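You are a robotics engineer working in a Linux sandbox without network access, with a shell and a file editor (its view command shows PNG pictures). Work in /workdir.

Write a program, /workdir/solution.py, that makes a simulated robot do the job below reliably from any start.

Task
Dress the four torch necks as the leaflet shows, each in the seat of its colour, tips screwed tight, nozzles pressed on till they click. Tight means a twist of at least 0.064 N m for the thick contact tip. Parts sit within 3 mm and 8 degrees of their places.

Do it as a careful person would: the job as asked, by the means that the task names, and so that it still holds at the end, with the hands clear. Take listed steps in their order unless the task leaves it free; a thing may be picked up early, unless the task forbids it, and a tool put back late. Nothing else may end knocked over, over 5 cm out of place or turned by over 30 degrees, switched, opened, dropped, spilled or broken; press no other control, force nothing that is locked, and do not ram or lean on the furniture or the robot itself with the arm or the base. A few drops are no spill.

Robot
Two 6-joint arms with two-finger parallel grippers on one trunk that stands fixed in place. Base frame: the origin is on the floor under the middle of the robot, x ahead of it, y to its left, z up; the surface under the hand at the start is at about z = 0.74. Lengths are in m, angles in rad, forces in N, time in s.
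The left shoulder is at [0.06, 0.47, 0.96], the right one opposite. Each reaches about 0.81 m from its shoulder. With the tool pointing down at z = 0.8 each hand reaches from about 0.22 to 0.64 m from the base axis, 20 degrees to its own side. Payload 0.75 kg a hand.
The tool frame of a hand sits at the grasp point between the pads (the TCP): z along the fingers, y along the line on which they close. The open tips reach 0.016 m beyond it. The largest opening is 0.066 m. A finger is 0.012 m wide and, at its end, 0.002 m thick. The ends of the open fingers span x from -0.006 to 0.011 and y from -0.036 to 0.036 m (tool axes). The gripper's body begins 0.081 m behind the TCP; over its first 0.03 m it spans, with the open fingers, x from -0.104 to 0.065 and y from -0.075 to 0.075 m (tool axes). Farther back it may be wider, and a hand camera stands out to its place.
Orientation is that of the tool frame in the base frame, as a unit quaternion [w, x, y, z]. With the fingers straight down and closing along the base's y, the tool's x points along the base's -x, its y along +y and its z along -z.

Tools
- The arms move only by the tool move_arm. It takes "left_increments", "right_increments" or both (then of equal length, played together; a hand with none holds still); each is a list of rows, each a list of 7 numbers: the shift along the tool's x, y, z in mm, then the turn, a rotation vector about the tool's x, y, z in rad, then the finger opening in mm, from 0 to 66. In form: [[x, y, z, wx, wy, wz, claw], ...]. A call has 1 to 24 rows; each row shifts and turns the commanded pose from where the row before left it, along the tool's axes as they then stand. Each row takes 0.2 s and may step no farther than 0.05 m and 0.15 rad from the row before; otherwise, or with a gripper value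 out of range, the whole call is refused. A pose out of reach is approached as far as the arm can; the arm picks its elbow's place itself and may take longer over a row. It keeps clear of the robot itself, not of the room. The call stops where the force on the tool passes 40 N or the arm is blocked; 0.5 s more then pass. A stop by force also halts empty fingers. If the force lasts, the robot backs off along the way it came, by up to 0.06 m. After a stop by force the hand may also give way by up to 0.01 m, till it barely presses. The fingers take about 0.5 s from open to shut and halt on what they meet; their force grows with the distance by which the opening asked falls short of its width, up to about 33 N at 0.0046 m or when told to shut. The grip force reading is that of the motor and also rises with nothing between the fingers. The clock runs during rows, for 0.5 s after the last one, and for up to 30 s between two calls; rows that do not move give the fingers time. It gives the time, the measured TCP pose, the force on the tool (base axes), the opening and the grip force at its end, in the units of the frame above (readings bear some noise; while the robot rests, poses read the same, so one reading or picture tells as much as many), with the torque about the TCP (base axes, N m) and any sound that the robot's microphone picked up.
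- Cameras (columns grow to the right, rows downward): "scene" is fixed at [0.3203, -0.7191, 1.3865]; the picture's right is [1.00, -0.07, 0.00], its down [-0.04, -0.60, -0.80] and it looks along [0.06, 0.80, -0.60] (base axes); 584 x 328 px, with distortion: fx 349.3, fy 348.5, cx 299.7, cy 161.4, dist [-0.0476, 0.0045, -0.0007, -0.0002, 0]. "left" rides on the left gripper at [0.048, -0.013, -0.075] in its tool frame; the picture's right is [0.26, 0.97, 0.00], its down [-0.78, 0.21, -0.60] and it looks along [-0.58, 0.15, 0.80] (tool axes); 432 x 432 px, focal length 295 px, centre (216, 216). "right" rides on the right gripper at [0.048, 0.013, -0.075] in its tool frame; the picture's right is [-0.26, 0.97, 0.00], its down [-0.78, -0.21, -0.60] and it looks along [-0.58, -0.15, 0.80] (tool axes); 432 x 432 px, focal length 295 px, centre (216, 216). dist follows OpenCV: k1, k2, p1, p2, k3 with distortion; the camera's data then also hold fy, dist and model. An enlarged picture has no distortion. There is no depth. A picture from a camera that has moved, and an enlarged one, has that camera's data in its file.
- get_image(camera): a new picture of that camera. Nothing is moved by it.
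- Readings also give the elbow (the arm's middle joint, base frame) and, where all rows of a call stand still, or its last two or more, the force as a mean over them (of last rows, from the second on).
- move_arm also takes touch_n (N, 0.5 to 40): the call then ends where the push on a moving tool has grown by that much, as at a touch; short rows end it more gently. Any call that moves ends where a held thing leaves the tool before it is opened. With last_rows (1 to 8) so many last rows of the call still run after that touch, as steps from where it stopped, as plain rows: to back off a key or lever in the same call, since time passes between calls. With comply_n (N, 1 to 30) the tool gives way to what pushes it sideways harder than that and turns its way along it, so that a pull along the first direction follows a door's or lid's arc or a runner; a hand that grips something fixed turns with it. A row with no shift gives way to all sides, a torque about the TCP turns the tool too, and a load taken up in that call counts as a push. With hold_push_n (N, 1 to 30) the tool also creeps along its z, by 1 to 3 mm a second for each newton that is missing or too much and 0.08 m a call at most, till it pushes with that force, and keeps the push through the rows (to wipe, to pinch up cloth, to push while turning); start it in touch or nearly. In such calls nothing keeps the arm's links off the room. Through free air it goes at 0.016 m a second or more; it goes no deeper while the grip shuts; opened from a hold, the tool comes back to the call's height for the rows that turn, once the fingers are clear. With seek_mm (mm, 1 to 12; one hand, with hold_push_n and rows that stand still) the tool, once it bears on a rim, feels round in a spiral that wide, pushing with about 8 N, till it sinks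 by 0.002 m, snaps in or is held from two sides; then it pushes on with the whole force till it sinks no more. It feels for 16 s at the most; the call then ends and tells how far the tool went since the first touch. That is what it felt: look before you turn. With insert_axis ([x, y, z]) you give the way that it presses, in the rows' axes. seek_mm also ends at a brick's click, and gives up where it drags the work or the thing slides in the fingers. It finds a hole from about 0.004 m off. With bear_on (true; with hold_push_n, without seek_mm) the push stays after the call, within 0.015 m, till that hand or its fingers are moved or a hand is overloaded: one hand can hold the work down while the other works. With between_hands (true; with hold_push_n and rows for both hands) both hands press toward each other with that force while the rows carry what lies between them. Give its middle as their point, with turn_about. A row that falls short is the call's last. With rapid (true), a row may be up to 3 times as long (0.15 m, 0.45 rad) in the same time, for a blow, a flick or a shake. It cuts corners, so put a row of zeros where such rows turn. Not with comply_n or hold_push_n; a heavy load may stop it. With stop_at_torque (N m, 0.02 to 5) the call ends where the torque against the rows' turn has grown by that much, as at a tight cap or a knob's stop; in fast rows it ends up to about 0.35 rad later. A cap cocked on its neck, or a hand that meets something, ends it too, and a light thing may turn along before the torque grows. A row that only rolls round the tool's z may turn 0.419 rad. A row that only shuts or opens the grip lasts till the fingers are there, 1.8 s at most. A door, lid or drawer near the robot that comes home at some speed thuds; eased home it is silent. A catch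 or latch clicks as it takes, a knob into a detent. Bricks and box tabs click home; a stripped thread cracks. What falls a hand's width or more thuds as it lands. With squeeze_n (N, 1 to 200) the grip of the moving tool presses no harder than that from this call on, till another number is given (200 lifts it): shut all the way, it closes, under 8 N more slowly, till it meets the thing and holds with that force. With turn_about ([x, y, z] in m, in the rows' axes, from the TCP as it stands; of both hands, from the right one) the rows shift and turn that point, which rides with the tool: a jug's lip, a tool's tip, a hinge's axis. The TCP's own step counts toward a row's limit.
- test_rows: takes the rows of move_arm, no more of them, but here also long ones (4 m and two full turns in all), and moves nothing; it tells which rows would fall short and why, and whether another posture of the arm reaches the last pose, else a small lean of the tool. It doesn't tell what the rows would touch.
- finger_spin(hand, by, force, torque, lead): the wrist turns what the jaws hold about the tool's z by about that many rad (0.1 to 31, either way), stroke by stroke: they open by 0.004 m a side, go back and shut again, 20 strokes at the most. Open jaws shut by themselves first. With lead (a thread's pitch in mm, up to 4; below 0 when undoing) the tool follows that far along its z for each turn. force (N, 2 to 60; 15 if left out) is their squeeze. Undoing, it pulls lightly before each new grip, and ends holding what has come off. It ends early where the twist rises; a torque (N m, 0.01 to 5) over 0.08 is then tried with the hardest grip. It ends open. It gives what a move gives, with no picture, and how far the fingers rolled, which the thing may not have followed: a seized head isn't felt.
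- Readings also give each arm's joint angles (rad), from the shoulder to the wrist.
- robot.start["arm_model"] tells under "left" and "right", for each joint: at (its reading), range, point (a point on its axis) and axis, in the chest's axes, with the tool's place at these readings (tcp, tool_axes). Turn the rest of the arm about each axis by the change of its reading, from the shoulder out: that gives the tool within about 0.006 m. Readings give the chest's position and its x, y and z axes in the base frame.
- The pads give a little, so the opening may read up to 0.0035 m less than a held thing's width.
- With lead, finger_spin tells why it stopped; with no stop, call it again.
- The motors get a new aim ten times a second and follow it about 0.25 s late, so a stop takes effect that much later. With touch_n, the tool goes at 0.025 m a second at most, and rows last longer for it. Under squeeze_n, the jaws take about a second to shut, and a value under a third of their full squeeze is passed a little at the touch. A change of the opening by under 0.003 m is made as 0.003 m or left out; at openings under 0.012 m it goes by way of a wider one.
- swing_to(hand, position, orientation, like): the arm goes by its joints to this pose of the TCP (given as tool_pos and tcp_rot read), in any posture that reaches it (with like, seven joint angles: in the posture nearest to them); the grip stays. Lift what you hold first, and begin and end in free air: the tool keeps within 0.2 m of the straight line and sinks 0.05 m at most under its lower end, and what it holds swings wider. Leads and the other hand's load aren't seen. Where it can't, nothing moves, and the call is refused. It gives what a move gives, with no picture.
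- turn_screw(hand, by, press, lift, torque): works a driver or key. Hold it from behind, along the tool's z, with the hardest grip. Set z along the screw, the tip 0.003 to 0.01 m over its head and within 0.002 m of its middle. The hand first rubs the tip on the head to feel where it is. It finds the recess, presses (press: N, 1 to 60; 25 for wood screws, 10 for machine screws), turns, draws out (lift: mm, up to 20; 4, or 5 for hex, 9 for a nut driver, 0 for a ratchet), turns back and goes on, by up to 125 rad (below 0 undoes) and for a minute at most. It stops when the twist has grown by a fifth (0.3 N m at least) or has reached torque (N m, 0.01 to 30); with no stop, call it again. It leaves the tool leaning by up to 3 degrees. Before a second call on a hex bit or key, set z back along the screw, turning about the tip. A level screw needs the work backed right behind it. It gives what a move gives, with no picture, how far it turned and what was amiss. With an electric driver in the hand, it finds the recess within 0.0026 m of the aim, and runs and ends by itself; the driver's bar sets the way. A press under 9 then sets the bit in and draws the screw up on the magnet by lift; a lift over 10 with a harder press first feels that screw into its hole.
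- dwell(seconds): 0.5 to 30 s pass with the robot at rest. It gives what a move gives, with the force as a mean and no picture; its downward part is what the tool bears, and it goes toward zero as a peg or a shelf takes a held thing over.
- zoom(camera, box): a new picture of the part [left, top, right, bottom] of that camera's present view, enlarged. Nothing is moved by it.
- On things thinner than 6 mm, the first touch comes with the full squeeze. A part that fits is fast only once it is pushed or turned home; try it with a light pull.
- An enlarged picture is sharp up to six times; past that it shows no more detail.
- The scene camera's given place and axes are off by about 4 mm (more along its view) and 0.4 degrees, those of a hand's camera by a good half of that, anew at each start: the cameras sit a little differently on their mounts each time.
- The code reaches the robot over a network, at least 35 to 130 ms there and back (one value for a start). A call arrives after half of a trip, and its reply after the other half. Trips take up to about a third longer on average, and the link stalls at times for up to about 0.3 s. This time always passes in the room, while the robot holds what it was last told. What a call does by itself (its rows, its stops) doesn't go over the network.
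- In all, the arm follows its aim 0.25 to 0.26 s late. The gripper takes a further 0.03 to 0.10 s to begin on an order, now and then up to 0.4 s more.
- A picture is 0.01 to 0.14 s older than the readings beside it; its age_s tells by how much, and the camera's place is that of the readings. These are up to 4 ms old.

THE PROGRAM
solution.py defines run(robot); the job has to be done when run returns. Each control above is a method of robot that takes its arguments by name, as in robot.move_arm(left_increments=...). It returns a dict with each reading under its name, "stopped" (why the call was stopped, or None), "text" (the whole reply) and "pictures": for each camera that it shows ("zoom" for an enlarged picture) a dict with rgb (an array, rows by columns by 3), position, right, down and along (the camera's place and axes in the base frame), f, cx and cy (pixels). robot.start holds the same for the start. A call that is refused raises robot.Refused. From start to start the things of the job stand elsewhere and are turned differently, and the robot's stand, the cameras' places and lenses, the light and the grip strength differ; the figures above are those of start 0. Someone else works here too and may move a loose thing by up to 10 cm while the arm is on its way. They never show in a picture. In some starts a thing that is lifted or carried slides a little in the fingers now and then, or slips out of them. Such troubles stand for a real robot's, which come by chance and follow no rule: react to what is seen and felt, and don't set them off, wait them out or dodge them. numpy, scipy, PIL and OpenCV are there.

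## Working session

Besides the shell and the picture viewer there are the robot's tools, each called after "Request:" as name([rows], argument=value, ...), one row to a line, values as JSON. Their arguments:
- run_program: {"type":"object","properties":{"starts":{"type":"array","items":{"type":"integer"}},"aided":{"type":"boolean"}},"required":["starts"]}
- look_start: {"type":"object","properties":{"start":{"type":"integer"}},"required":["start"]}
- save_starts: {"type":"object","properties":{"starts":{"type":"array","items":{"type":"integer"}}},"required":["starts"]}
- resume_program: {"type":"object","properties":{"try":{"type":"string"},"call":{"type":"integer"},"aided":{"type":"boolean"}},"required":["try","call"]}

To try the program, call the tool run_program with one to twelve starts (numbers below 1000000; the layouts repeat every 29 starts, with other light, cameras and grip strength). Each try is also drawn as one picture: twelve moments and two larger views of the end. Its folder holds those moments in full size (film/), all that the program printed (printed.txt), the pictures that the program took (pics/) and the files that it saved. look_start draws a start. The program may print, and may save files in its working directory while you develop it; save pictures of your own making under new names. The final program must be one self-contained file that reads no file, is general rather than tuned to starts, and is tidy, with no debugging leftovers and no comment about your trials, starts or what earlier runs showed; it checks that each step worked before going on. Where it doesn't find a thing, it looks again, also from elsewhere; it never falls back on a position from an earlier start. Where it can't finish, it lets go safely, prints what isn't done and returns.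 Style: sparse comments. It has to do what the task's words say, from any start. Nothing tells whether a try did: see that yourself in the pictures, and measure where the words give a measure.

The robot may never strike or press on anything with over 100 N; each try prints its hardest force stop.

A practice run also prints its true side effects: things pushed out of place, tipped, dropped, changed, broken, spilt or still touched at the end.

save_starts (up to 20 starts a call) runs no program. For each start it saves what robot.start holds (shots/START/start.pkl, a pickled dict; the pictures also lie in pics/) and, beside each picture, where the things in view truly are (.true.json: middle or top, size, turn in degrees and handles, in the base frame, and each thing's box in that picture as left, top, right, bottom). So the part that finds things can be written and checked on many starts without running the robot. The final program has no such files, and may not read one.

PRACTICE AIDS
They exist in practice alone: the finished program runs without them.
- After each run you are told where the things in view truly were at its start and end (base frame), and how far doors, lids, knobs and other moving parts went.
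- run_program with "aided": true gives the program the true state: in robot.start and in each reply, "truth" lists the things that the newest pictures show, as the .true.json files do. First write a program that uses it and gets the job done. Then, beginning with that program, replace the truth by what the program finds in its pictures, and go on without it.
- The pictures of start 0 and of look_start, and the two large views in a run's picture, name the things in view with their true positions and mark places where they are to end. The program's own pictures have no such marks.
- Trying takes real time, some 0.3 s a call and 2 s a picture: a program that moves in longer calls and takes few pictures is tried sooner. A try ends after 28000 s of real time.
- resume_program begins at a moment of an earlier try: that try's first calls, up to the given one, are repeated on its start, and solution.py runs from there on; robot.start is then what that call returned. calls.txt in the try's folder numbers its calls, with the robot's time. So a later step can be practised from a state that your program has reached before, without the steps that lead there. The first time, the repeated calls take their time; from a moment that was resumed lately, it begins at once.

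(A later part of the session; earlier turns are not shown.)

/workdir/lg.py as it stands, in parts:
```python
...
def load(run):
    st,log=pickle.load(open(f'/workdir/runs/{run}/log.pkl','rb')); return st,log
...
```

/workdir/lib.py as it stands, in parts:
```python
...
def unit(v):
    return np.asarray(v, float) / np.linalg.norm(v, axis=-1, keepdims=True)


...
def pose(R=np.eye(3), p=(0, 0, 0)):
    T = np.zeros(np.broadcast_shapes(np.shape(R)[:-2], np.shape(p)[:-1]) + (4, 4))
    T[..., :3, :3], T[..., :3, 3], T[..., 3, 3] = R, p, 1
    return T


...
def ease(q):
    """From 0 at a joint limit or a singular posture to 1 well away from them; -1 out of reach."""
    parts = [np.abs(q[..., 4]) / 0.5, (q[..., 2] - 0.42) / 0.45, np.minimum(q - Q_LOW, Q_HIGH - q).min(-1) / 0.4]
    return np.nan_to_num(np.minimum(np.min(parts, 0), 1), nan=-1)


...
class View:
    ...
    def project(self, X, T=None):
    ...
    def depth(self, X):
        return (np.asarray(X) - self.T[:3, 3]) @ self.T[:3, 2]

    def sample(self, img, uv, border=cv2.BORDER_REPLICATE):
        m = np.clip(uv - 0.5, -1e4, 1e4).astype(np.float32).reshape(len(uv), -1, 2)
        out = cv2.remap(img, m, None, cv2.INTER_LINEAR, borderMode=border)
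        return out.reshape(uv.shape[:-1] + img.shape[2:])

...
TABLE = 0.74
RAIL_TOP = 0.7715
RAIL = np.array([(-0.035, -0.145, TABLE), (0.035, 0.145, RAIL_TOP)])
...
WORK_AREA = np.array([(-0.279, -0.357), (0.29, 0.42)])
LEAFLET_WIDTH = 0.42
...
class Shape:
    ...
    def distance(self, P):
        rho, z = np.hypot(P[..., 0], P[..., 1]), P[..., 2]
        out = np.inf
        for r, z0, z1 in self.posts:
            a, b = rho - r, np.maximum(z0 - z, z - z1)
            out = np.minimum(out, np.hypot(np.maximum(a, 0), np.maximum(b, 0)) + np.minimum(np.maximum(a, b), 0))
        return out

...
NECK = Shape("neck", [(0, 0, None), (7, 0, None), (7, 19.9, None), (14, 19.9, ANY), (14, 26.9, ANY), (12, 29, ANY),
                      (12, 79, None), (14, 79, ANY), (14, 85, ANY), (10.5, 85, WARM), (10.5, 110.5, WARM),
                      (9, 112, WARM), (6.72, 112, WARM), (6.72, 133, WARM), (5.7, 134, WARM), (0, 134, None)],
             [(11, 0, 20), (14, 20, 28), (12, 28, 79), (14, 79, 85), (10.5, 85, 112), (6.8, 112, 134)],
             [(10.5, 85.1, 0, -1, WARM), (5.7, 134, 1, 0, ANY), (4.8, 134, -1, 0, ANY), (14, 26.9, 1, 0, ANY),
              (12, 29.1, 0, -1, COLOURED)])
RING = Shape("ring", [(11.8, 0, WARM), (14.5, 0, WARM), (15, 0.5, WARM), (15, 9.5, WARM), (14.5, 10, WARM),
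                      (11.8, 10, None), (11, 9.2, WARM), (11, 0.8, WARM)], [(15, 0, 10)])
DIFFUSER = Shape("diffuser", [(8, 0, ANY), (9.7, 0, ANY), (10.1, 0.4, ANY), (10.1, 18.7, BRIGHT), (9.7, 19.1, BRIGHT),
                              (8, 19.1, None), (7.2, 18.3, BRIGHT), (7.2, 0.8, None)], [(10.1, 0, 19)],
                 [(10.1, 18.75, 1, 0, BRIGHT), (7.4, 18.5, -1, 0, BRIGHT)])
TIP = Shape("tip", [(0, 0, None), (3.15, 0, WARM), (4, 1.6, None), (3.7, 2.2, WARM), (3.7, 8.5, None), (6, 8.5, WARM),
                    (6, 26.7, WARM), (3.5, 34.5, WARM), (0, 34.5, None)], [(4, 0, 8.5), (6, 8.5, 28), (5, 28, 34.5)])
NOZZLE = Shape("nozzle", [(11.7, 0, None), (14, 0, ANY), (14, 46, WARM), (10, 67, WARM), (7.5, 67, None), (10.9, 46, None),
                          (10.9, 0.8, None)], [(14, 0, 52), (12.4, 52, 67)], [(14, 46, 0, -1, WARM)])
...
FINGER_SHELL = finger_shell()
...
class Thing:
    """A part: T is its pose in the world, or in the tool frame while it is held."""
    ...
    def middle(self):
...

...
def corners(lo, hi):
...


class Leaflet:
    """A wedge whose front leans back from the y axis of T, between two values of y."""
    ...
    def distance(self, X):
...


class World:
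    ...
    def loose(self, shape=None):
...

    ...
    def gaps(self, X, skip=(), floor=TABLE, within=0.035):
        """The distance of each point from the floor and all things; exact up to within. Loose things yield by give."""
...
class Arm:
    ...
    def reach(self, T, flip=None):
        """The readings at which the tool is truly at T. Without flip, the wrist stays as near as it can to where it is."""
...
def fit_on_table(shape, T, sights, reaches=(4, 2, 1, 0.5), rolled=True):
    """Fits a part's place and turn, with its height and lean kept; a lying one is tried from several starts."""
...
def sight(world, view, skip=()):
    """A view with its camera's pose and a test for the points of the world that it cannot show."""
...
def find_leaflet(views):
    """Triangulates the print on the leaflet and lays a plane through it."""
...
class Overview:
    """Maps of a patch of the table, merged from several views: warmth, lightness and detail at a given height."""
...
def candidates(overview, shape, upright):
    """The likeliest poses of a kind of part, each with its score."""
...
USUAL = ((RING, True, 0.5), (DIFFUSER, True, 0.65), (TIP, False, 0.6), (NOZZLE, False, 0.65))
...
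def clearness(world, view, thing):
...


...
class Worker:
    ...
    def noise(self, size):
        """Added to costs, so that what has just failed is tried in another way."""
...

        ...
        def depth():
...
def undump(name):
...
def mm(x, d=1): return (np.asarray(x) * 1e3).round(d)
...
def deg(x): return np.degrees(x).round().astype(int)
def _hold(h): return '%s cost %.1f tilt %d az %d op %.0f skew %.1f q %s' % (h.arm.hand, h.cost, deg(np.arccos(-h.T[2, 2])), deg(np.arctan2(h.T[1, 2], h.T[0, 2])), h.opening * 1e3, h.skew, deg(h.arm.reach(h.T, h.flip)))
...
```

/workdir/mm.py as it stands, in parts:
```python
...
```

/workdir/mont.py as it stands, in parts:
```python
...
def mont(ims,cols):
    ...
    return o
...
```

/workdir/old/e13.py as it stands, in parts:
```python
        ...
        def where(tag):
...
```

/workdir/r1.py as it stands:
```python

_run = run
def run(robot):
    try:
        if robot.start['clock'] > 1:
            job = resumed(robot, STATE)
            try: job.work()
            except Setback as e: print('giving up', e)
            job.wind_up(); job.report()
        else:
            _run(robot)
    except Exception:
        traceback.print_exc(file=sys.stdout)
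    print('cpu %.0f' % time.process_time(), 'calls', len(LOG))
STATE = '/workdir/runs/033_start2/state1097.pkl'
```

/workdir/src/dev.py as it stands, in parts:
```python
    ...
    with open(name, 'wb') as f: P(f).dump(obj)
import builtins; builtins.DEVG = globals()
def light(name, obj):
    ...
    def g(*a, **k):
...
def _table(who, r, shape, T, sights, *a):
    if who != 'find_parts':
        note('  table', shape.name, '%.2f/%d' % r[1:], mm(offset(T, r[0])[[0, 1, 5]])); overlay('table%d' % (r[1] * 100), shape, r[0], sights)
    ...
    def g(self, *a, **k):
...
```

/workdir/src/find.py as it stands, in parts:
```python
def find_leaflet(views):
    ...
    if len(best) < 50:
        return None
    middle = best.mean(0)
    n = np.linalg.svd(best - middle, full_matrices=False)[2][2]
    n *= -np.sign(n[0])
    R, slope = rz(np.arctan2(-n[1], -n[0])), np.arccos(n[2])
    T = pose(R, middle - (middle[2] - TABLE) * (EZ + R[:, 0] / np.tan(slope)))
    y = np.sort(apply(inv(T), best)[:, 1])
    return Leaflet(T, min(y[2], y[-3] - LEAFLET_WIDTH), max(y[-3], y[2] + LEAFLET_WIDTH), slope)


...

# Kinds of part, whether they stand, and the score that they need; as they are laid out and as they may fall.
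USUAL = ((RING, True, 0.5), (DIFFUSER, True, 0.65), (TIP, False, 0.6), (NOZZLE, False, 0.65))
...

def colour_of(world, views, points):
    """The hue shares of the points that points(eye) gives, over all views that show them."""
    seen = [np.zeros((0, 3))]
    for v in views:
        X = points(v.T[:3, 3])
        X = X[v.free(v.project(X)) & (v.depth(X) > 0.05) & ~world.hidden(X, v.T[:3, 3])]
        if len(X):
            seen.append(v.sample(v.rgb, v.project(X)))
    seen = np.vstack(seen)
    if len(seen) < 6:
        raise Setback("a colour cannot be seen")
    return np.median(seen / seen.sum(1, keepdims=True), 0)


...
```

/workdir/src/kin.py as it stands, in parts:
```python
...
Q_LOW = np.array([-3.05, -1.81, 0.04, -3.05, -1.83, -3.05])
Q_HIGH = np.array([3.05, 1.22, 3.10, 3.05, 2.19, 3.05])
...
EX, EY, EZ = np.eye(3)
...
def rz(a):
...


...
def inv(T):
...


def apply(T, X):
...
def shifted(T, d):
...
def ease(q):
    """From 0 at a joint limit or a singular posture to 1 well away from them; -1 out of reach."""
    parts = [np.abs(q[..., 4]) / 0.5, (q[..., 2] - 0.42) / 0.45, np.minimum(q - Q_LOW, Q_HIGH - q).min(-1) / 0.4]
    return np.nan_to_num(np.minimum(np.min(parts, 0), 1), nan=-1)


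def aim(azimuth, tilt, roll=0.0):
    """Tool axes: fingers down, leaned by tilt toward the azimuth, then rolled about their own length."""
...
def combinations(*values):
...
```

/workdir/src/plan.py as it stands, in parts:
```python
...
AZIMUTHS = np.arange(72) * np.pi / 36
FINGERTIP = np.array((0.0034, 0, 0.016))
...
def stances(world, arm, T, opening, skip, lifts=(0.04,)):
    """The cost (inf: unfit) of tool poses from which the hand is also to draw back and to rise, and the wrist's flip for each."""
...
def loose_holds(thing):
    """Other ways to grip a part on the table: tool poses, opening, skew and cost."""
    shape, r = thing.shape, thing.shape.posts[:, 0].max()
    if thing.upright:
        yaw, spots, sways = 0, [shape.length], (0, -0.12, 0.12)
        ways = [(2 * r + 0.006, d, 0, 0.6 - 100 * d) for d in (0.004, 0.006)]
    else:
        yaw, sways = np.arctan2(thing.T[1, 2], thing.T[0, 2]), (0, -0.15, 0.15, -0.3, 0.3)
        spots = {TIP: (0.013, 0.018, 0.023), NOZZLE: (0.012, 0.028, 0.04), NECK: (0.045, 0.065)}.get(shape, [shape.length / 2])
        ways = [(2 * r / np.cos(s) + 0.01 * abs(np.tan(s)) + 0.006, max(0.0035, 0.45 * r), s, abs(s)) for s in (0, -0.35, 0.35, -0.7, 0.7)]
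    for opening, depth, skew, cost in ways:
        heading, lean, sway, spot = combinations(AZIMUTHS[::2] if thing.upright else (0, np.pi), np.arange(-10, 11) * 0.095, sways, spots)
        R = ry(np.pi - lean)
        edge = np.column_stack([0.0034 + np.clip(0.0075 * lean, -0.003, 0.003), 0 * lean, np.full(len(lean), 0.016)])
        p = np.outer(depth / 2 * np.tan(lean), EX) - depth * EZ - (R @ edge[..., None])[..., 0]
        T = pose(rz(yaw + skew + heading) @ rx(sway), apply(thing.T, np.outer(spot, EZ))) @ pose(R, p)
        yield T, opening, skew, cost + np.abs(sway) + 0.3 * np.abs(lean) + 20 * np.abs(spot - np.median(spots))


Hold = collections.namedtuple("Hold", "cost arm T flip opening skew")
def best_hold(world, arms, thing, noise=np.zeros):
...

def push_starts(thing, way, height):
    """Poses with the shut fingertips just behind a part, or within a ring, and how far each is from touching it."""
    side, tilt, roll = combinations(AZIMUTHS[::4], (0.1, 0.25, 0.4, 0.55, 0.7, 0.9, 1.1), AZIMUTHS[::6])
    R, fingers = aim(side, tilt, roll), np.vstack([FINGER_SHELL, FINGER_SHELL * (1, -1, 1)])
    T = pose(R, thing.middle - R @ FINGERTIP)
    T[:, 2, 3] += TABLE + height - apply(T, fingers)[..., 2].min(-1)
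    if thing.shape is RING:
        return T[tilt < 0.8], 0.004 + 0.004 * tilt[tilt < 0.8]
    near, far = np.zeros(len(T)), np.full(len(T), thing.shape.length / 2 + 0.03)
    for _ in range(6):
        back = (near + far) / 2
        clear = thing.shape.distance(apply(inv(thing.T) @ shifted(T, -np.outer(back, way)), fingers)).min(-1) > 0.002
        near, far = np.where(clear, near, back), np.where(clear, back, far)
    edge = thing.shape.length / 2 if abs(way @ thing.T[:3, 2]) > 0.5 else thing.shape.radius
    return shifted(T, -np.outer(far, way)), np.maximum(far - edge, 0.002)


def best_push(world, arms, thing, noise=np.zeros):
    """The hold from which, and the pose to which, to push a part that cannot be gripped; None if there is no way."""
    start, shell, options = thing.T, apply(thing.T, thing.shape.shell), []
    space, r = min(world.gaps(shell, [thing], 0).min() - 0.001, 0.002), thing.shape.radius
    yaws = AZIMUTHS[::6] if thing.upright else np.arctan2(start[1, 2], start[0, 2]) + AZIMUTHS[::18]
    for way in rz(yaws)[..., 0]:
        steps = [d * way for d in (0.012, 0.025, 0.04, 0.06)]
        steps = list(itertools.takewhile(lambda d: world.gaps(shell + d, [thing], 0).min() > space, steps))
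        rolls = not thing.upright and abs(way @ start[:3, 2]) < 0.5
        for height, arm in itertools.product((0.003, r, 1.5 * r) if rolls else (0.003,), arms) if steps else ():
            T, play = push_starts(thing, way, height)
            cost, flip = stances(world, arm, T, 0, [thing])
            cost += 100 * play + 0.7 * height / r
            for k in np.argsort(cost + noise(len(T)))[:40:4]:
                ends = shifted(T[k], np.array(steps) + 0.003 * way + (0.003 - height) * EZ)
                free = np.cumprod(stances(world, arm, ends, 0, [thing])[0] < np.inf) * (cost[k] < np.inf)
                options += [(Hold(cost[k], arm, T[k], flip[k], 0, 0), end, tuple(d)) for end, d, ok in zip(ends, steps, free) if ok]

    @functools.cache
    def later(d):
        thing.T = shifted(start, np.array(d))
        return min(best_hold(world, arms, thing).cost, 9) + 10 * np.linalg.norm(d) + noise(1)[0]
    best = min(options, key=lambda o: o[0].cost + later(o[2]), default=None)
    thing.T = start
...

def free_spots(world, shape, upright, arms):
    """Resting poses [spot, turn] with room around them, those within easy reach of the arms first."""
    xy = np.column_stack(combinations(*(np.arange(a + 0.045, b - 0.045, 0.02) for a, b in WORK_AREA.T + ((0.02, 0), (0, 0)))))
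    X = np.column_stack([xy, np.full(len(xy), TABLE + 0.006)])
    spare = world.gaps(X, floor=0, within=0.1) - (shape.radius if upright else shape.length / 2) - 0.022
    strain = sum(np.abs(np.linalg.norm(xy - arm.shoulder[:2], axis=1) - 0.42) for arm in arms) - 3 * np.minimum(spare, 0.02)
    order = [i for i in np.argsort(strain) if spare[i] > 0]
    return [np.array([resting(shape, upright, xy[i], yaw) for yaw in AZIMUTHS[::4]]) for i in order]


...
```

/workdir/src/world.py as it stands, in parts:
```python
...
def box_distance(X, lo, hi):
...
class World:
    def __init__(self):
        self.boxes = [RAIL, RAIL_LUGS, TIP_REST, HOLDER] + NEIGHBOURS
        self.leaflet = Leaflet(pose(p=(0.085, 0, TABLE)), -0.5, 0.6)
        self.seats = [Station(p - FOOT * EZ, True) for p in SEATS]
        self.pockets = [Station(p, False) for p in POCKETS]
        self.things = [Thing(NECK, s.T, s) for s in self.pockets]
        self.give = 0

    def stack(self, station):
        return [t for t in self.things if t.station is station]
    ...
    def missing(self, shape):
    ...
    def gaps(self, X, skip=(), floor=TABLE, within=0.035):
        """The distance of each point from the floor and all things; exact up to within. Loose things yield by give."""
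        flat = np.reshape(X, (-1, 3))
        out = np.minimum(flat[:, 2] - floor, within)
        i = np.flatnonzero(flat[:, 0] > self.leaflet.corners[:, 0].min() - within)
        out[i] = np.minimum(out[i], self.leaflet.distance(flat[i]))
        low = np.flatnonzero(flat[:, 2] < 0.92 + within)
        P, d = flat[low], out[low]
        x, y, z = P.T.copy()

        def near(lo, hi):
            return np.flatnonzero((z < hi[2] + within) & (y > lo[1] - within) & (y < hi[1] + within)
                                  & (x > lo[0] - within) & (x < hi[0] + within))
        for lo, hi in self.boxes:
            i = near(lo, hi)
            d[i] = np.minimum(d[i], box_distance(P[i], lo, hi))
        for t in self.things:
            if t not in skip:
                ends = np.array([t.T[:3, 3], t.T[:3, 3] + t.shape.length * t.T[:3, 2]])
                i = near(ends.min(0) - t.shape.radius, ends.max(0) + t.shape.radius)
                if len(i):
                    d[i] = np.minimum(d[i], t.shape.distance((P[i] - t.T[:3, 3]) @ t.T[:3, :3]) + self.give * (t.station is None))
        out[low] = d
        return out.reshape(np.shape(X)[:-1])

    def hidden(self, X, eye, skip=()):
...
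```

```bash
cd /workdir && cat > t47.py <<'E'
exec(open('t46.py').read().split("if __name__")[0])
for f,xy in (('036_start0/state0124',(119,-23)),('036_start4/state0071',(50,25))):
    j=undump('runs/%s.pkl'%f); w=j.world; t=min(w.loose(),key=lambda t:np.linalg.norm(t.middle[:2]*1e3-xy))
    print(f,'shoulders',[(mm(a.shoulder,0),round(np.linalg.norm((t.middle-a.shoulder)[:2]),3)) for a in j.arms],'leaflet',mm(w.leaflet.corners[[0,3]],0).tolist(),'near',[(u.shape.name,mm(u.middle[:2],0)) for u in w.things if u is not t and np.linalg.norm(u.middle-t.middle)<0.1])
    for name in ('leaflet','things','boxes'):
        v=copy.copy(w)
        if name=='leaflet': v.leaflet=Leaflet(pose(p=(1,0,TABLE)),0,0.1)
        if name=='things': v.things=[t]
        if name=='boxes': v.boxes=[]
        h=best_hold(v,j.arms,t); print('  without',name,_hold(h) if h.cost<99 else None)
    v=copy.copy(w); v.leaflet=Leaflet(pose(p=(1,0,TABLE)),0,0.1); v.things=[t]; v.boxes=[]
    h=best_hold(v,j.arms,t); print('  without all',_hold(h) if h.cost<99 else None)
E
python t47.py 2>&1 | cut -c1-260
```

```text
036_start0/state0124 shoulders [(array([-470.,  453.,  958.]), np.float64(0.765)), (array([-465., -489.,  959.]), np.float64(0.747))] leaflet [[186.0, -175.0, 740.0], [161.0, 286.0, 740.0]] near []
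  without leaflet None
  without things None
  without boxes None
  without all None
036_start4/state0071 shoulders [(array([-406.,  600.,  959.]), np.float64(0.734)), (array([-418., -338.,  960.]), np.float64(0.592))] leaflet [[193.0, -158.0, 740.0], [126.0, 298.0, 740.0]] near [('tip', array([ 99., -11.]))]
  without leaflet None
  without things None
  without boxes right cost 0.2 tilt 16 az 70 op 18 skew 0.0 q [ 34  54  63  15  51 -39]
  without all right cost 0.2 tilt 16 az 70 op 18 skew 0.0 q [ 34  54  63  15  51 -39]
```

View /workdir/start0/pics/000_scene.png

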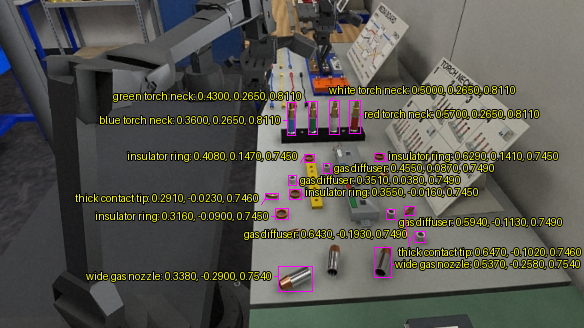

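```bash
cd /workdir && grep -E "SURVEY|TAKE|table" runs/036_start0/notes.txt | awk -F'[# ]' '$2<=125' | cut -c1-330; python mm.py a 3 0.9 runs/036_start0/f0103_table*.jpg runs/036_start0/f0124_table*.jpg
```

```text
#75 114 SURVEY [('r', -169, -36), ('r', -209, -110), ('r', -117, 127), ('r', 105, 122), ('d', 69, -134), ('d', -174, 18), ('d', -70, 67), ('d', 118, -214), ('t', -23, 173), ('t', -182, -174), ('t', 122, -123), ('t', -233, -43), ('n', 12, -278), ('n', -97, -267), ('n', 74, 25), ('n', -188, -308)] leaflet [174.  37.]
#77 123   table tip 0.59/98 [ 0.5  1.  18.3]
#77 123   table tip 0.96/105 [0.3 1.4 6.7]
#77 123 TAKE tip [ 122. -122.  746.] right cost 0.7 tilt 38 az 38 op 18 skew 0.0 q [ 30  63  53  12  26 -18]
#80 132   table tip 0.75/85 [ 0.9  0.9 -5.2]
#100 158   table tip 0.95/105 [ -3.9   2.8 -32. ]
#100 158 TAKE nozzle [ 74.  25. 754.] left cost 1.7 tilt 34 az -34 op 39 skew 0.3 q [-39  63  49   7  36 -30]
#103 167   table nozzle 0.24/186 [ -0.2  -6.8 -16.1]
#121 194 SURVEY [('r', -169, -36), ('r', -209, -110), ('r', -117, 127), ('r', 105, 122), ('d', 69, -134), ('d', -70, 67), ('d', -174, 18), ('d', 118, -214), ('t', -21, 173), ('t', -187, -175), ('t', -118, -149), ('t', -227, -44), ('n', 12, -278), ('n', -97, -267), ('n', 119, -23), ('n', -188, -308)] leaflet [174.  37.]
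#124 206   table nozzle 0.49/238 [ 5.  -6.2 28.4]
#124 206 TAKE white neck [-25. 245. 811.] left cost 0.0 tilt 25 az -85 op 33 skew 0.0 q [-16  33  94 -30  49  84]
```

View /workdir/v/a.jpg

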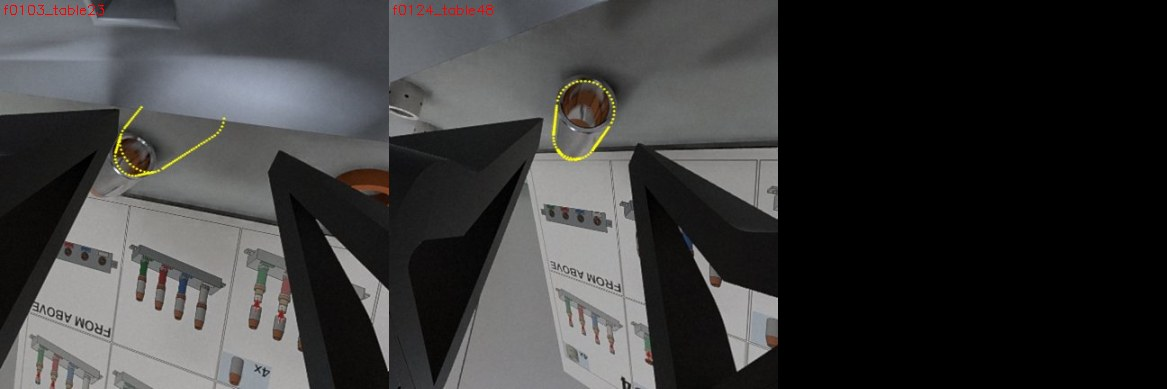

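```bash
cd /workdir && python - <<'E'
import pickle
d=pickle.load(open('shots/1/start.pkl','rb'))
print([j['range'] for j in d['arm_model']['right']['joints']] if 'joints' in d['arm_model']['right'] else d['arm_model']['right'].keys())
s=open('src/plan.py').read()
s=s.replace('NOZZLE: (0.012, 0.028, 0.04), NECK','NOZZLE: (0.006, 0.015, 0.028, 0.04, 0.056), NECK')
s=s.replace('np.arange(-10, 11) * 0.095','np.arange(-12, 13) * 0.095')
a=s.index('def push_starts'); b=s.index('def free_spots')
s=s[:a]+'''def push_starts(thing, way, height):
    """Poses with the shut fingertips just behind a part, or within a ring, and a cost for each."""
    shape, across = thing.shape, abs(way @ thing.T[:3, 2]) < 0.5
    spots = (0, -0.25, 0.25) if across and not thing.upright else (0,)
    side, tilt, roll, spot = combinations(AZIMUTHS[::3], (0.15, 0.3, 0.45, 0.6, 0.75, 0.9, 1.1), AZIMUTHS[::6], spots)
    R, fingers = aim(side, tilt, roll), np.vstack([FINGER_SHELL, FINGER_SHELL * (1, -1, 1)])
    fingers = fingers[fingers[:, 2] > 0.01 - 3 * shape.radius]
    T = pose(R, apply(thing.T, np.outer((0.5 + spot) * shape.length, EZ)) - R @ FINGERTIP)
    T[:, 2, 3] += TABLE + height - apply(T, fingers)[..., 2].min(-1)
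    if shape is RING:
        return T[tilt < 0.8], 0.4 + 0.4 * tilt[tilt < 0.8]
    near, far = np.zeros(len(T)), np.full(len(T), shape.length / 2 + 0.03)
    for _ in range(7):
        back = (near + far) / 2
        clear = shape.distance(apply(inv(thing.T) @ shifted(T, -np.outer(back, way)), fingers)).min(-1) > 0.001
        near, far = np.where(clear, near, back), np.where(clear, back, far)
    play = np.maximum(far - (shape.radius if across else shape.length / 2), 0.002)
    return shifted(T, -np.outer(far, way)), 100 * play + np.abs(spot) + 0.7 * height / shape.radius


def best_push(world, arms, thing, noise=np.zeros):
    """For a part that cannot be gripped: the hold from which and the pose to which to push it, or None."""
    start, shell, options = thing.T, apply(thing.T, thing.shape.shell), []
    space, r = min(world.gaps(shell, [thing], 0).min() - 0.001, 0.002), thing.shape.radius
    yaws = AZIMUTHS[::6] if thing.upright else np.arctan2(start[1, 2], start[0, 2]) + AZIMUTHS[::18]
    for way in rz(yaws)[..., 0]:
        steps = np.outer((0.012, 0.025, 0.04, 0.06), way)
        steps = steps[np.cumprod(world.gaps(shell + steps[:, None], [thing], 0).min(1) > space) > 0]
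        rolls = not thing.upright and abs(way @ start[:3, 2]) < 0.5
        for height in ((0.003, r, 2 * r - 0.003) if rolls else (0.003,)) * bool(len(steps)):
            T, extra = push_starts(thing, way, height)
            for arm in arms:
                cost, flip = stances(world, arm, T, 0, [thing])
                for k in np.argsort(cost + extra + noise(len(T)))[:min(np.isfinite(cost).sum(), 24):4]:
                    ends = shifted(T[k], steps + 0.003 * way + (0.003 - height) * EZ)
                    free = np.cumprod(stances(world, arm, ends, 0, [thing])[0] < np.inf) > 0
                    options += [(Hold(cost[k] + extra[k], arm, T[k], flip[k], 0, 0), end, tuple(d)) for end, d in zip(ends[free], steps)]

    @functools.cache
    def later(d):
        thing.T = shifted(start, np.array(d))
        return min(best_hold(world, arms, thing).cost, 9) + 10 * np.linalg.norm(d) + noise(1)[0]
    best = min(options, key=lambda o: o[0].cost + later(o[2]), default=None)
    thing.T = start
    return best


'''+s[b:]
open('src/plan.py','w').write(s)
s=open('src/kin.py').read()
s=s.replace("np.minimum(q - Q_LOW, Q_HIGH - q).min(-1) / 0.4]","np.minimum(q - Q_LOW, Q_HIGH - q).min(-1) / 0.4]")
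open('src/kin.py','w').write(s)
E
./mk r1.py; python t46.py 2>&1 | cut -c1-200
```

```text
dict_keys(['at', 'range', 'point', 'axis', 'slides', 'tcp', 'tool_axes'])
036_start0/state0121
nozzle [119. -23. 754.] yaw -44 hold None 0.1s
   no push
036_start0/state0124
nozzle [124. -29. 754.] yaw -42 hold None 0.0s
   no push
036_start4/state0071
tip [ 50.  25. 746.] yaw 70 hold None 0.1s
   push right cost 3.5 tilt 43 az 105 op 0 skew 0.0 q [ 24  61  58  52  64 -40] tip [ 47.  35. 753.] d [24. -9.  0.] later 0.5 3.7s
036_start1/state0146
nozzle [  65. -113.  754.] yaw -75 hold right cost 2.0 tilt 24 az 80 op 39 skew 0.3 q [23 63 47 23 62 64] 0.2s
   push right cost 1.5 tilt 26 az 30 op 0 skew 0.0 q [32 50 68 -1 39  1] tip [  59. -115.  768.] d [24.  7.  0.] later 1.2 4.5s
036_start1/state0096
ring [ 73.  53. 745.] yaw 0 hold left cost 3.2 tilt 33 az -41 op 36 skew 0.0 q [-41  68  40   3  38 -12] 0.1s
   push left cost 2.1 tilt 34 az -45 op 0 skew 0.0 q [-40  66  45  -2  34 -21] tip [ 73.  53. 747.] d [ 0. 40.  0.] later 1.2 1.5s
036_start0/state1227
tip [-45.  21. 746.] yaw 78 hold None 0.2s
   push right cost 2.0 tilt 43 az 30 op 0 skew 0.0 q [ 55  54  72 -50  21   6] tip [-41.  11. 753.] d [-24.   5.   0.] later 0.8 7.5s
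```

```bash
cd /workdir && sed -i 's/(0.003, r, 2 \* r - 0.003) if rolls/(0.003, r, 1.5 * r) if rolls/' src/plan.py && ./mk r1.py && cat > t48.py <<'E'
exec(open('off.py').read())
d=pickle.load(open('shots/1/start.pkl','rb')); print(d['arm_model']['right']['range'])
for f in ('0121','0124'):
  j=undump('runs/036_start0/state%s.pkl'%f); w=j.world; t=min(w.loose(),key=lambda t:np.linalg.norm(t.middle[:2]*1e3-(119,-23)))
  for a in j.arms:
    best=[]
    for T,op,sk,ex in loose_holds(t):
        for fl in (1,-1):
            q=a.reach(T,fl); e=ease(q); k=e.argmax(); best.append((e[k],deg(np.nan_to_num(q[k])).tolist(),sk,deg(np.arccos(-T[k,2,2]))))
    print(a.hand,max(best), 'errors',mm(a.errors[:6]),mm(a.errors[18:],2))
E
python t48.py
```

```text
[[-3.05433, 3.05433], [-1.81514, 1.22173], [0.0, 0.0], [0.03491, 3.10669], [-3.05433, 3.05433], [-1.8326, 2.19911], [-3.05433, 3.05433]]
left (np.float64(0.14643763640050156), [-40, 67, 55, 52, 5, 101], 0.35, np.int64(56)) errors [  2.5  -5.6  -3.4 -24.4 -14.6  95.5] [-0.05 -0.1   0.  ]
right (np.float64(-1.0), [32, 0, 0, 0, 0, 0], 0.7, np.int64(65)) errors [  2.3  -0.6  -2.9 -13.7  11.   39.7] [ 0.18 -0.09  0.26]
left (np.float64(0.06281775406252632), [-40, 68, 53, 130, 3, -125], 0, np.int64(60)) errors [  2.5  -5.6  -3.4 -24.4 -14.6  95.5] [-0.05 -0.1   0.  ]
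right (np.float64(-1.0), [32, 0, 0, 0, 0, 0], 0.7, np.int64(65)) errors [  2.3  -0.6  -2.9 -13.7  11.   39.7] [ 0.18 -0.09  0.26]
```

```bash
cd /workdir && ls runs/*/views.pkl | tr '\n' ' '; cat > t49.py <<'E'
exec(open('off.py').read())
import glob
for d in sys.argv[1:]:
    views=undump(d+'/views.pkl'); j=undump(sorted(glob.glob(d+'/state*.pkl'))[0]); w=j.world; w.things=[t for t in w.things if t.station]
    ov=Overview(w,views,WORK_AREA); print(d,len(views))
    for shape,up,need in USUAL+((DIFFUSER,False,.45),):
        out=[]
        for score,T in candidates(ov,shape,up)[:7]:
            th=Thing(shape,T); best=sorted(views,key=lambda v:-clearness(w,v,th))[:3]
            F,share,n=fit_on_table(shape,T,[sight(w,v) for v in best],(4,2,1.5),False)
            out.append('(%d,%d) %.2f/%.2f'%(*mm(th.middle[:2]),score,share))
        print(' ',shape.name[:4],int(up),' '.join(out))
E
python t49.py runs/036_start1 runs/036_start4
```

```text
runs/009_start0/views.pkl runs/010_start0/views.pkl runs/012_start0/views.pkl runs/016_start0/views.pkl runs/017_start0/views.pkl runs/018_start0/views.pkl runs/019_start0/views.pkl runs/020_start0/views.pkl runs/021_start0/views.pkl runs/022_start0/views.pkl runs/023_start0/views.pkl runs/024_start0/views.pkl runs/025_start0/views.pkl runs/028_start12/views.pkl runs/028_start14/views.pkl runs/028_start17/views.pkl runs/028_start2/views.pkl runs/028_start4/views.pkl runs/028_start5/views.pkl runs/028_start7/views.pkl runs/028_start9/views.pkl runs/029_start0/views.pkl runs/029_start2/views.pkl runs/033_start0/views.pkl runs/033_start2/views.pkl runs/036_start0/views.pkl runs/036_start1/views.pkl runs/036_start4/views.pkl runs/036_start5/views.pkl runs/036_start1 32
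  ring 1 (-172,-241) 0.92/0.97 (-70,108) 0.90/0.87 (93,-51) 0.86/0.80 (72,52) 0.85/0.64
  diff 1 (-85,-250) 1.21/0.89 (-138,-136) 1.11/0.86 (-247,-321) 0.99/0.80 (174,-237) 0.64/0.87 (-258,-336) 0.42/0.12 (-234,-337) 0.39/0.15 (-225,-352) 0.34/0.17
  tip 0 (-178,27) 0.93/0.48 (82,186) 0.91/0.64 (-180,312) 0.89/0.71 (-114,315) 0.87/0.59 (73,42) 0.58/0.21 (73,61) 0.56/0.23 (-70,118) 0.55/0.18
  nozz 0 (-183,123) 0.97/0.70 (-25,-178) 0.96/0.62 (-78,-7) 0.95/0.81 (66,-117) 0.93/0.56 (49,-144) 0.68/0.25 (-66,-162) 0.66/0.18 (-157,88) 0.63/0.18
  diff 0 (-138,-138) 0.71/0.36 (-84,-252) 0.71/0.30 (175,-244) 0.60/0.32 (-244,-304) 0.53/0.36 (-84,22) 0.50/0.37 (-195,150) 0.49/0.36 (51,-87) 0.46/0.43
runs/036_start4 30
  ring 1 (-90,-276) 0.93/0.79 (60,178) 0.90/0.96 (-199,-1) 0.90/0.80 (-174,138) 0.88/0.92
  diff 1 (-43,-201) 1.12/0.88 (180,-177) 1.10/0.88 (-213,-247) 1.10/0.82 (18,-309) 0.53/0.91 (-45,-349) 0.38/0.04 (-258,-352) 0.34/0.13 (58,-352) 0.32/0.07
  tip 0 (49,24) 0.93/0.52 (12,-217) 0.92/0.82 (97,-10) 0.91/0.67 (-225,-138) 0.87/0.69 (70,186) 0.59/0.31 (61,169) 0.55/0.33 (-175,148) 0.55/0.30
  nozz 0 (-163,-192) 0.96/0.79 (144,-246) 0.91/0.90 (55,-120) 0.89/0.52 (93,-177) 0.86/0.87 (60,-165) 0.80/0.27 (-184,-156) 0.68/0.24 (120,-198) 0.67/0.23
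  diff 0 (-214,-247) 0.73/0.51 (-42,-202) 0.73/0.38 (183,-178) 0.71/0.36 (277,-349) 0.54/0.14 (193,-351) 0.48/0.15 (-159,-222) 0.47/0.31 (-55,-351) 0.46/0.11
```

```bash
cd /workdir && python - <<'E'
s=open('src/find.py').read()
a=s.index('# Kinds of part, whether'); b=s.index('def colour_of')
s=s[:a]+'''# Kinds of part and whether they stand: as they are laid out, and as they may fall.
USUAL = ((RING, True), (NOZZLE, False), (DIFFUSER, True), (TIP, False))
FALLEN = ((NECK, False), (NOZZLE, True), (DIFFUSER, False))


def clearness(world, view, thing):
    X, eye = apply(thing.T, thing.shape.shell[::5]), view.T[:3, 3]
    seen = view.free(view.project(X)) & (view.depth(X) > 0.05) & ~world.hidden(X, eye)
    return seen.mean() ** 2 / np.linalg.norm(thing.middle - eye)


def is_taken(world, thing):
    shape = thing.shape
    return world.gaps(apply(thing.T, np.outer((0.25, 0.5, 0.75), shape.length * EZ)), world.phantoms).min() < 0.4 * min(shape.radius, shape.length / 2)


def verified(world, views, overview, shape, upright):
    """The candidates for a kind of part, fitted to their edges, each with its merit; the best first."""
    found = []
    for score, T in candidates(overview, shape, upright):
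        thing = Thing(shape, T)
        afloat = overview.floor > TABLE and box_distance(thing.middle * (1, 1, 0) + 0.76 * EZ, *RAIL) > 0
        if not afloat and not is_taken(world, thing):
            best = sorted(views, key=lambda v: -clearness(world, v, thing))[:3]
            fitted, share, _ = fit_on_table(shape, T, [sight(world, v) for v in best], (4, 2, 1.5), False)
            thing.T = fitted if share > 0.4 else T
            doubts = sum(g.shape is shape and np.linalg.norm(g.middle - thing.middle) < 0.012 for g in world.ghosts)
            found.append((score + share - 0.15 * doubts, thing))
    return sorted(found, key=lambda f: -f[0])


def find_parts(world, views, needed):
    """Adds the loose parts that the views show with the needed merit, up to four of a kind."""
    rail = RAIL[:, :2] + [[-0.03], [0.03]]
    for area, floor, kinds in ((WORK_AREA, TABLE, USUAL + FALLEN), (rail, RAIL_TOP, USUAL + FALLEN)):
        overview = None
        for shape, upright in kinds:
            if world.missing(shape):
                overview = overview or Overview(world, views, area, floor)
                for merit, thing in verified(world, views, overview, shape, upright):
                    if merit > needed and world.missing(shape) and not is_taken(world, thing):
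                        world.things.append(thing)


'''+s[b:]
open('src/find.py','w').write(s)
s=open('src/world.py').read()
s=s.replace('''        self.give = 0

''','''        # Things that were not found where expected, and those of them that are still kept clear of.
        self.ghosts, self.phantoms = [], []
        self.give = 0

''')
s=s.replace("        for t in self.things:\n            if t not in skip:\n                ends","        for t in self.things + self.phantoms:\n            if t not in skip:\n                ends")
open('src/world.py','w').write(s)
s=open('src/dev.py').read()
s=s.replace("if who != 'find_parts':","if who != 'verified':")
s=s.replace("import builtins;","World.ghosts = World.phantoms = []\nimport builtins;")
open('src/dev.py','w').write(s)
E
./mk r1.py; cat > t49.py <<'E'
exec(open('off.py').read())
import glob
for d in sys.argv[1:]:
    views=undump(d+'/views.pkl'); j=undump(sorted(glob.glob(d+'/state*.pkl'))[0]); w=j.world; w.things=[t for t in w.things if t.station]
    t0=time.time(); ov=Overview(w,views,WORK_AREA); out=[]
    for shape,up in USUAL+FALLEN:
        acc=[];rej=[]
        for m,t in verified(w,views,ov,shape,up):
            if is_taken(w,t): continue
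            if w.missing(shape) and m>1.1: w.things.append(t); acc.append(m)
            else: rej.append(m)
        out.append('%s%d %d %.2f|%.2f'%(shape.name[:3],up,len(acc),min(acc,default=0),max(rej,default=0)))
    print(d[5:],len(views),*out,'%.0fs'%(time.time()-t0))
E
python t49.py runs/028_* runs/033_start? runs/036_* 2>&1 | cut -c1-200
```

```text
Traceback (most recent call last):
  File "/workdir/t49.py", line 4, in <module>
    views=undump(d+'/views.pkl'); j=undump(sorted(glob.glob(d+'/state*.pkl'))[0]); w=j.world; w.things=[t for t in w.things if t.station]
                                           ~~~~~~~~~~~~~~~~~~~~~~~~~~~~~~~~~~^^^
IndexError: list index out of range
```

```bash
cd /workdir && python t49.py runs/033_start? runs/036_* runs/029_* 2>&1 | cut -c1-200
```

```text
033_start0 32 rin1 4 1.28|0.00 noz0 4 1.22|0.77 dif1 4 1.81|0.52 tip0 4 1.42|0.00 nec0 0 0.00|0.63 noz1 0 0.00|0.61 dif0 0 0.00|0.75 12s
033_start2 32 rin1 4 1.60|0.00 noz0 4 1.27|0.68 dif1 4 1.95|0.44 tip0 4 1.41|0.00 nec0 0 0.00|0.72 noz1 0 0.00|0.55 dif0 0 0.00|0.84 13s
036_start0 32 rin1 4 1.30|0.00 noz0 4 1.22|0.76 dif1 4 1.88|0.52 tip0 4 1.42|0.00 nec0 0 0.00|0.63 noz1 0 0.00|0.58 dif0 0 0.00|0.72 12s
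036_start1 32 rin1 4 1.50|0.00 noz0 4 1.49|0.66 dif1 3 1.80|0.54 tip0 4 1.41|0.00 nec0 0 0.00|0.61 noz1 0 0.00|0.85 dif0 0 0.00|0.92 15s
036_start4 30 rin1 4 1.70|0.00 noz0 4 1.40|0.82 dif1 4 1.43|0.47 tip0 4 1.45|0.00 nec0 0 0.00|0.56 noz1 0 0.00|0.71 dif0 0 0.00|0.68 14s
036_start5 30 rin1 4 1.65|0.00 noz0 4 1.48|0.00 dif1 4 1.85|0.54 tip0 4 1.54|0.00 nec0 0 0.00|0.75 noz1 0 0.00|0.71 dif0 0 0.00|0.76 12s
029_start0 32 rin1 4 1.29|0.58 noz0 4 1.34|0.78 dif1 4 1.83|0.49 tip0 4 1.41|0.00 nec0 0 0.00|0.64 noz1 0 0.00|0.48 dif0 0 0.00|0.78 11s
029_start2 31 rin1 4 1.70|0.00 noz0 4 1.40|0.71 dif1 4 2.00|0.54 tip0 4 1.50|0.00 nec0 0 0.00|0.58 noz1 0 0.00|0.66 dif0 0 0.00|0.75 13s
```

```bash
cd /workdir && cat > t50.py <<'E'
exec(open('off.py').read())
import glob
ims=[]
for d in sys.argv[1:]:
    views=undump(d+'/views.pkl'); L=find_leaflet(views)
    up=unit(L.corners[1]-L.corners[0]); o=apply(L.T,(0,np.mean(L.span),0)); ey=L.T[:3,1]
    ys=np.arange(-0.3,0.3,0.001); hs=np.arange(0.33,-0.02,-0.001)
    P=o+ys[None,:,None]*ey+hs[:,None,None]*up; S=[]
    for v in views:
        uv=v.project(P); ok=v.free(uv.reshape(-1,2)).reshape(P.shape[:2])&(v.depth(P)>0.05)
        S.append(np.where(ok[...,None],v.sample(v.rgb,uv),np.nan))
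    im=np.nan_to_num(np.nanmedian(S,0)).clip(0,255).astype('u1')[...,::-1].copy()
    h=(L.span[1]-L.span[0])/2
    for y in (-h,h): cv2.line(im,(int(300+1e3*y),0),(int(300+1e3*y),349),(0,0,255))
    print(d,'span %.0f'%(2e3*h),'slope',deg(np.arcsin(up[2]))); ims.append(im[:,::-1])
cv2.imwrite('v/a.jpg',mont(ims,2))
E
python t50.py runs/036_* runs/028_start{12,17} 2>&1 | grep -v Warn | cut -c1-200
```

```text
  im=np.nan_to_num(np.nanmedian(S,0)).clip(0,255).astype('u1')[...,::-1].copy()
runs/036_start0 span 461 slope 60
runs/036_start1 span 504 slope 60
runs/036_start4 span 461 slope 60
runs/036_start5 span 447 slope 60
runs/028_start12 span 444 slope 60
runs/028_start17 span 448 slope 60
```

View /workdir/v/a.jpg

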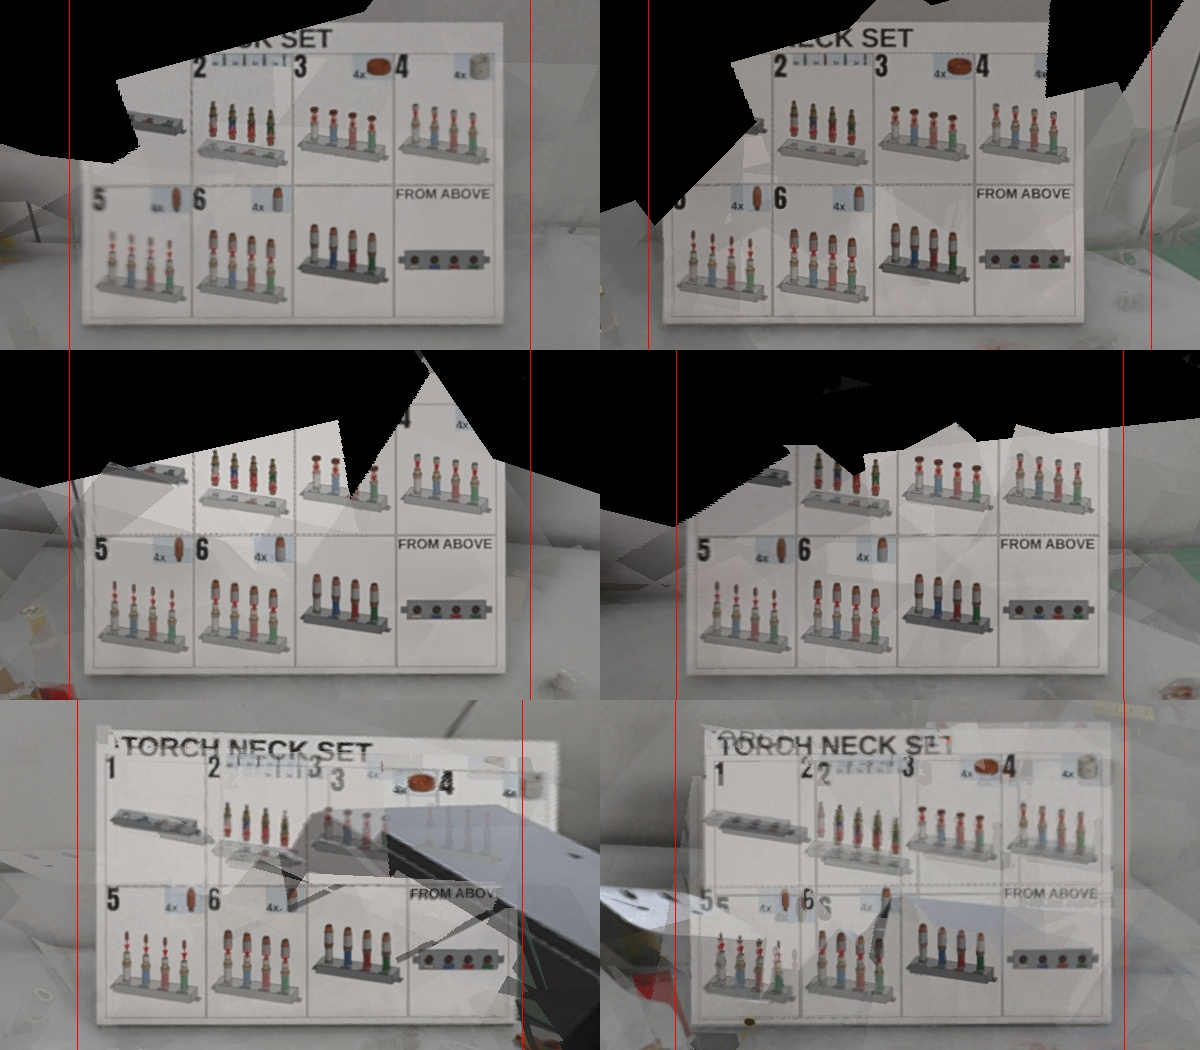

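```bash
cd /workdir && python - <<'E'
s=open('src/find.py').read()
s=s.replace('''    return Leaflet(T, min(y[2], y[-3] - LEAFLET_WIDTH), max(y[-3], y[2] + LEAFLET_WIDTH), slope)
''','''    left = leaflet_side(views, T, slope, min(y[2], y[-3] - LEAFLET_WIDTH), max(y[-3], y[2] + LEAFLET_WIDTH))
    return Leaflet(T, left - 0.004, left + LEAFLET_WIDTH + 0.004, slope)


def leaflet_side(views, T, slope, lo, hi):
    """Where, between lo and hi, the bright board begins."""
    y, up = np.meshgrid(np.arange(lo - 0.01, hi + 0.01, 0.002), np.arange(0.02, 0.13, 0.005))
    X, steps, n = apply(T, np.dstack([up * np.cos(slope), y, up * np.sin(slope)])), 0, round(LEAFLET_WIDTH / 0.002)
    for v in views:
        uv = v.project(X)
        seen = v.free(uv.reshape(-1, 2)).reshape(y.shape) & (v.depth(X) > 0.05)
        light = np.where(seen, np.log(v.sample(v.rgb, uv).mean(-1) + 12), np.nan)
        steps = steps + np.nansum(np.clip(light[:, 2:] - light[:, :-2], -0.15, 0.15), 0)
    return y[0, 1 + np.argmax(steps[:-n] - steps[n:])]
''')
s=s.replace('''    shape = thing.shape
    return world.gaps(apply(thing.T, np.outer((0.25, 0.5, 0.75), shape.length * EZ)), world.phantoms).min() < 0.4 * min(shape.radius, shape.length / 2)
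''','''    axis = apply(thing.T, np.outer((0.25, 0.5, 0.75), thing.shape.length * EZ))
    return world.gaps(axis, world.phantoms).min() < 0.4 * min(thing.shape.radius, thing.shape.length / 2)
''')
open('src/find.py','w').write(s)
E
./mk r1.py; python t50.py runs/036_* runs/033_start2 runs/029_start0 2>&1 | grep span | cut -c1-200; python -c "
import cv2; im=cv2.imread('/workdir/v/a.jpg'); cv2.imwrite('/workdir/v/a.jpg',cv2.resize(im,None,fx=0.6,fy=0.6,interpolation=cv2.INTER_AREA))"
```

```text
runs/036_start0 span 428 slope 60
runs/036_start1 span 428 slope 60
runs/036_start4 span 428 slope 60
runs/036_start5 span 428 slope 60
runs/033_start2 span 428 slope 60
runs/029_start0 span 428 slope 60
```

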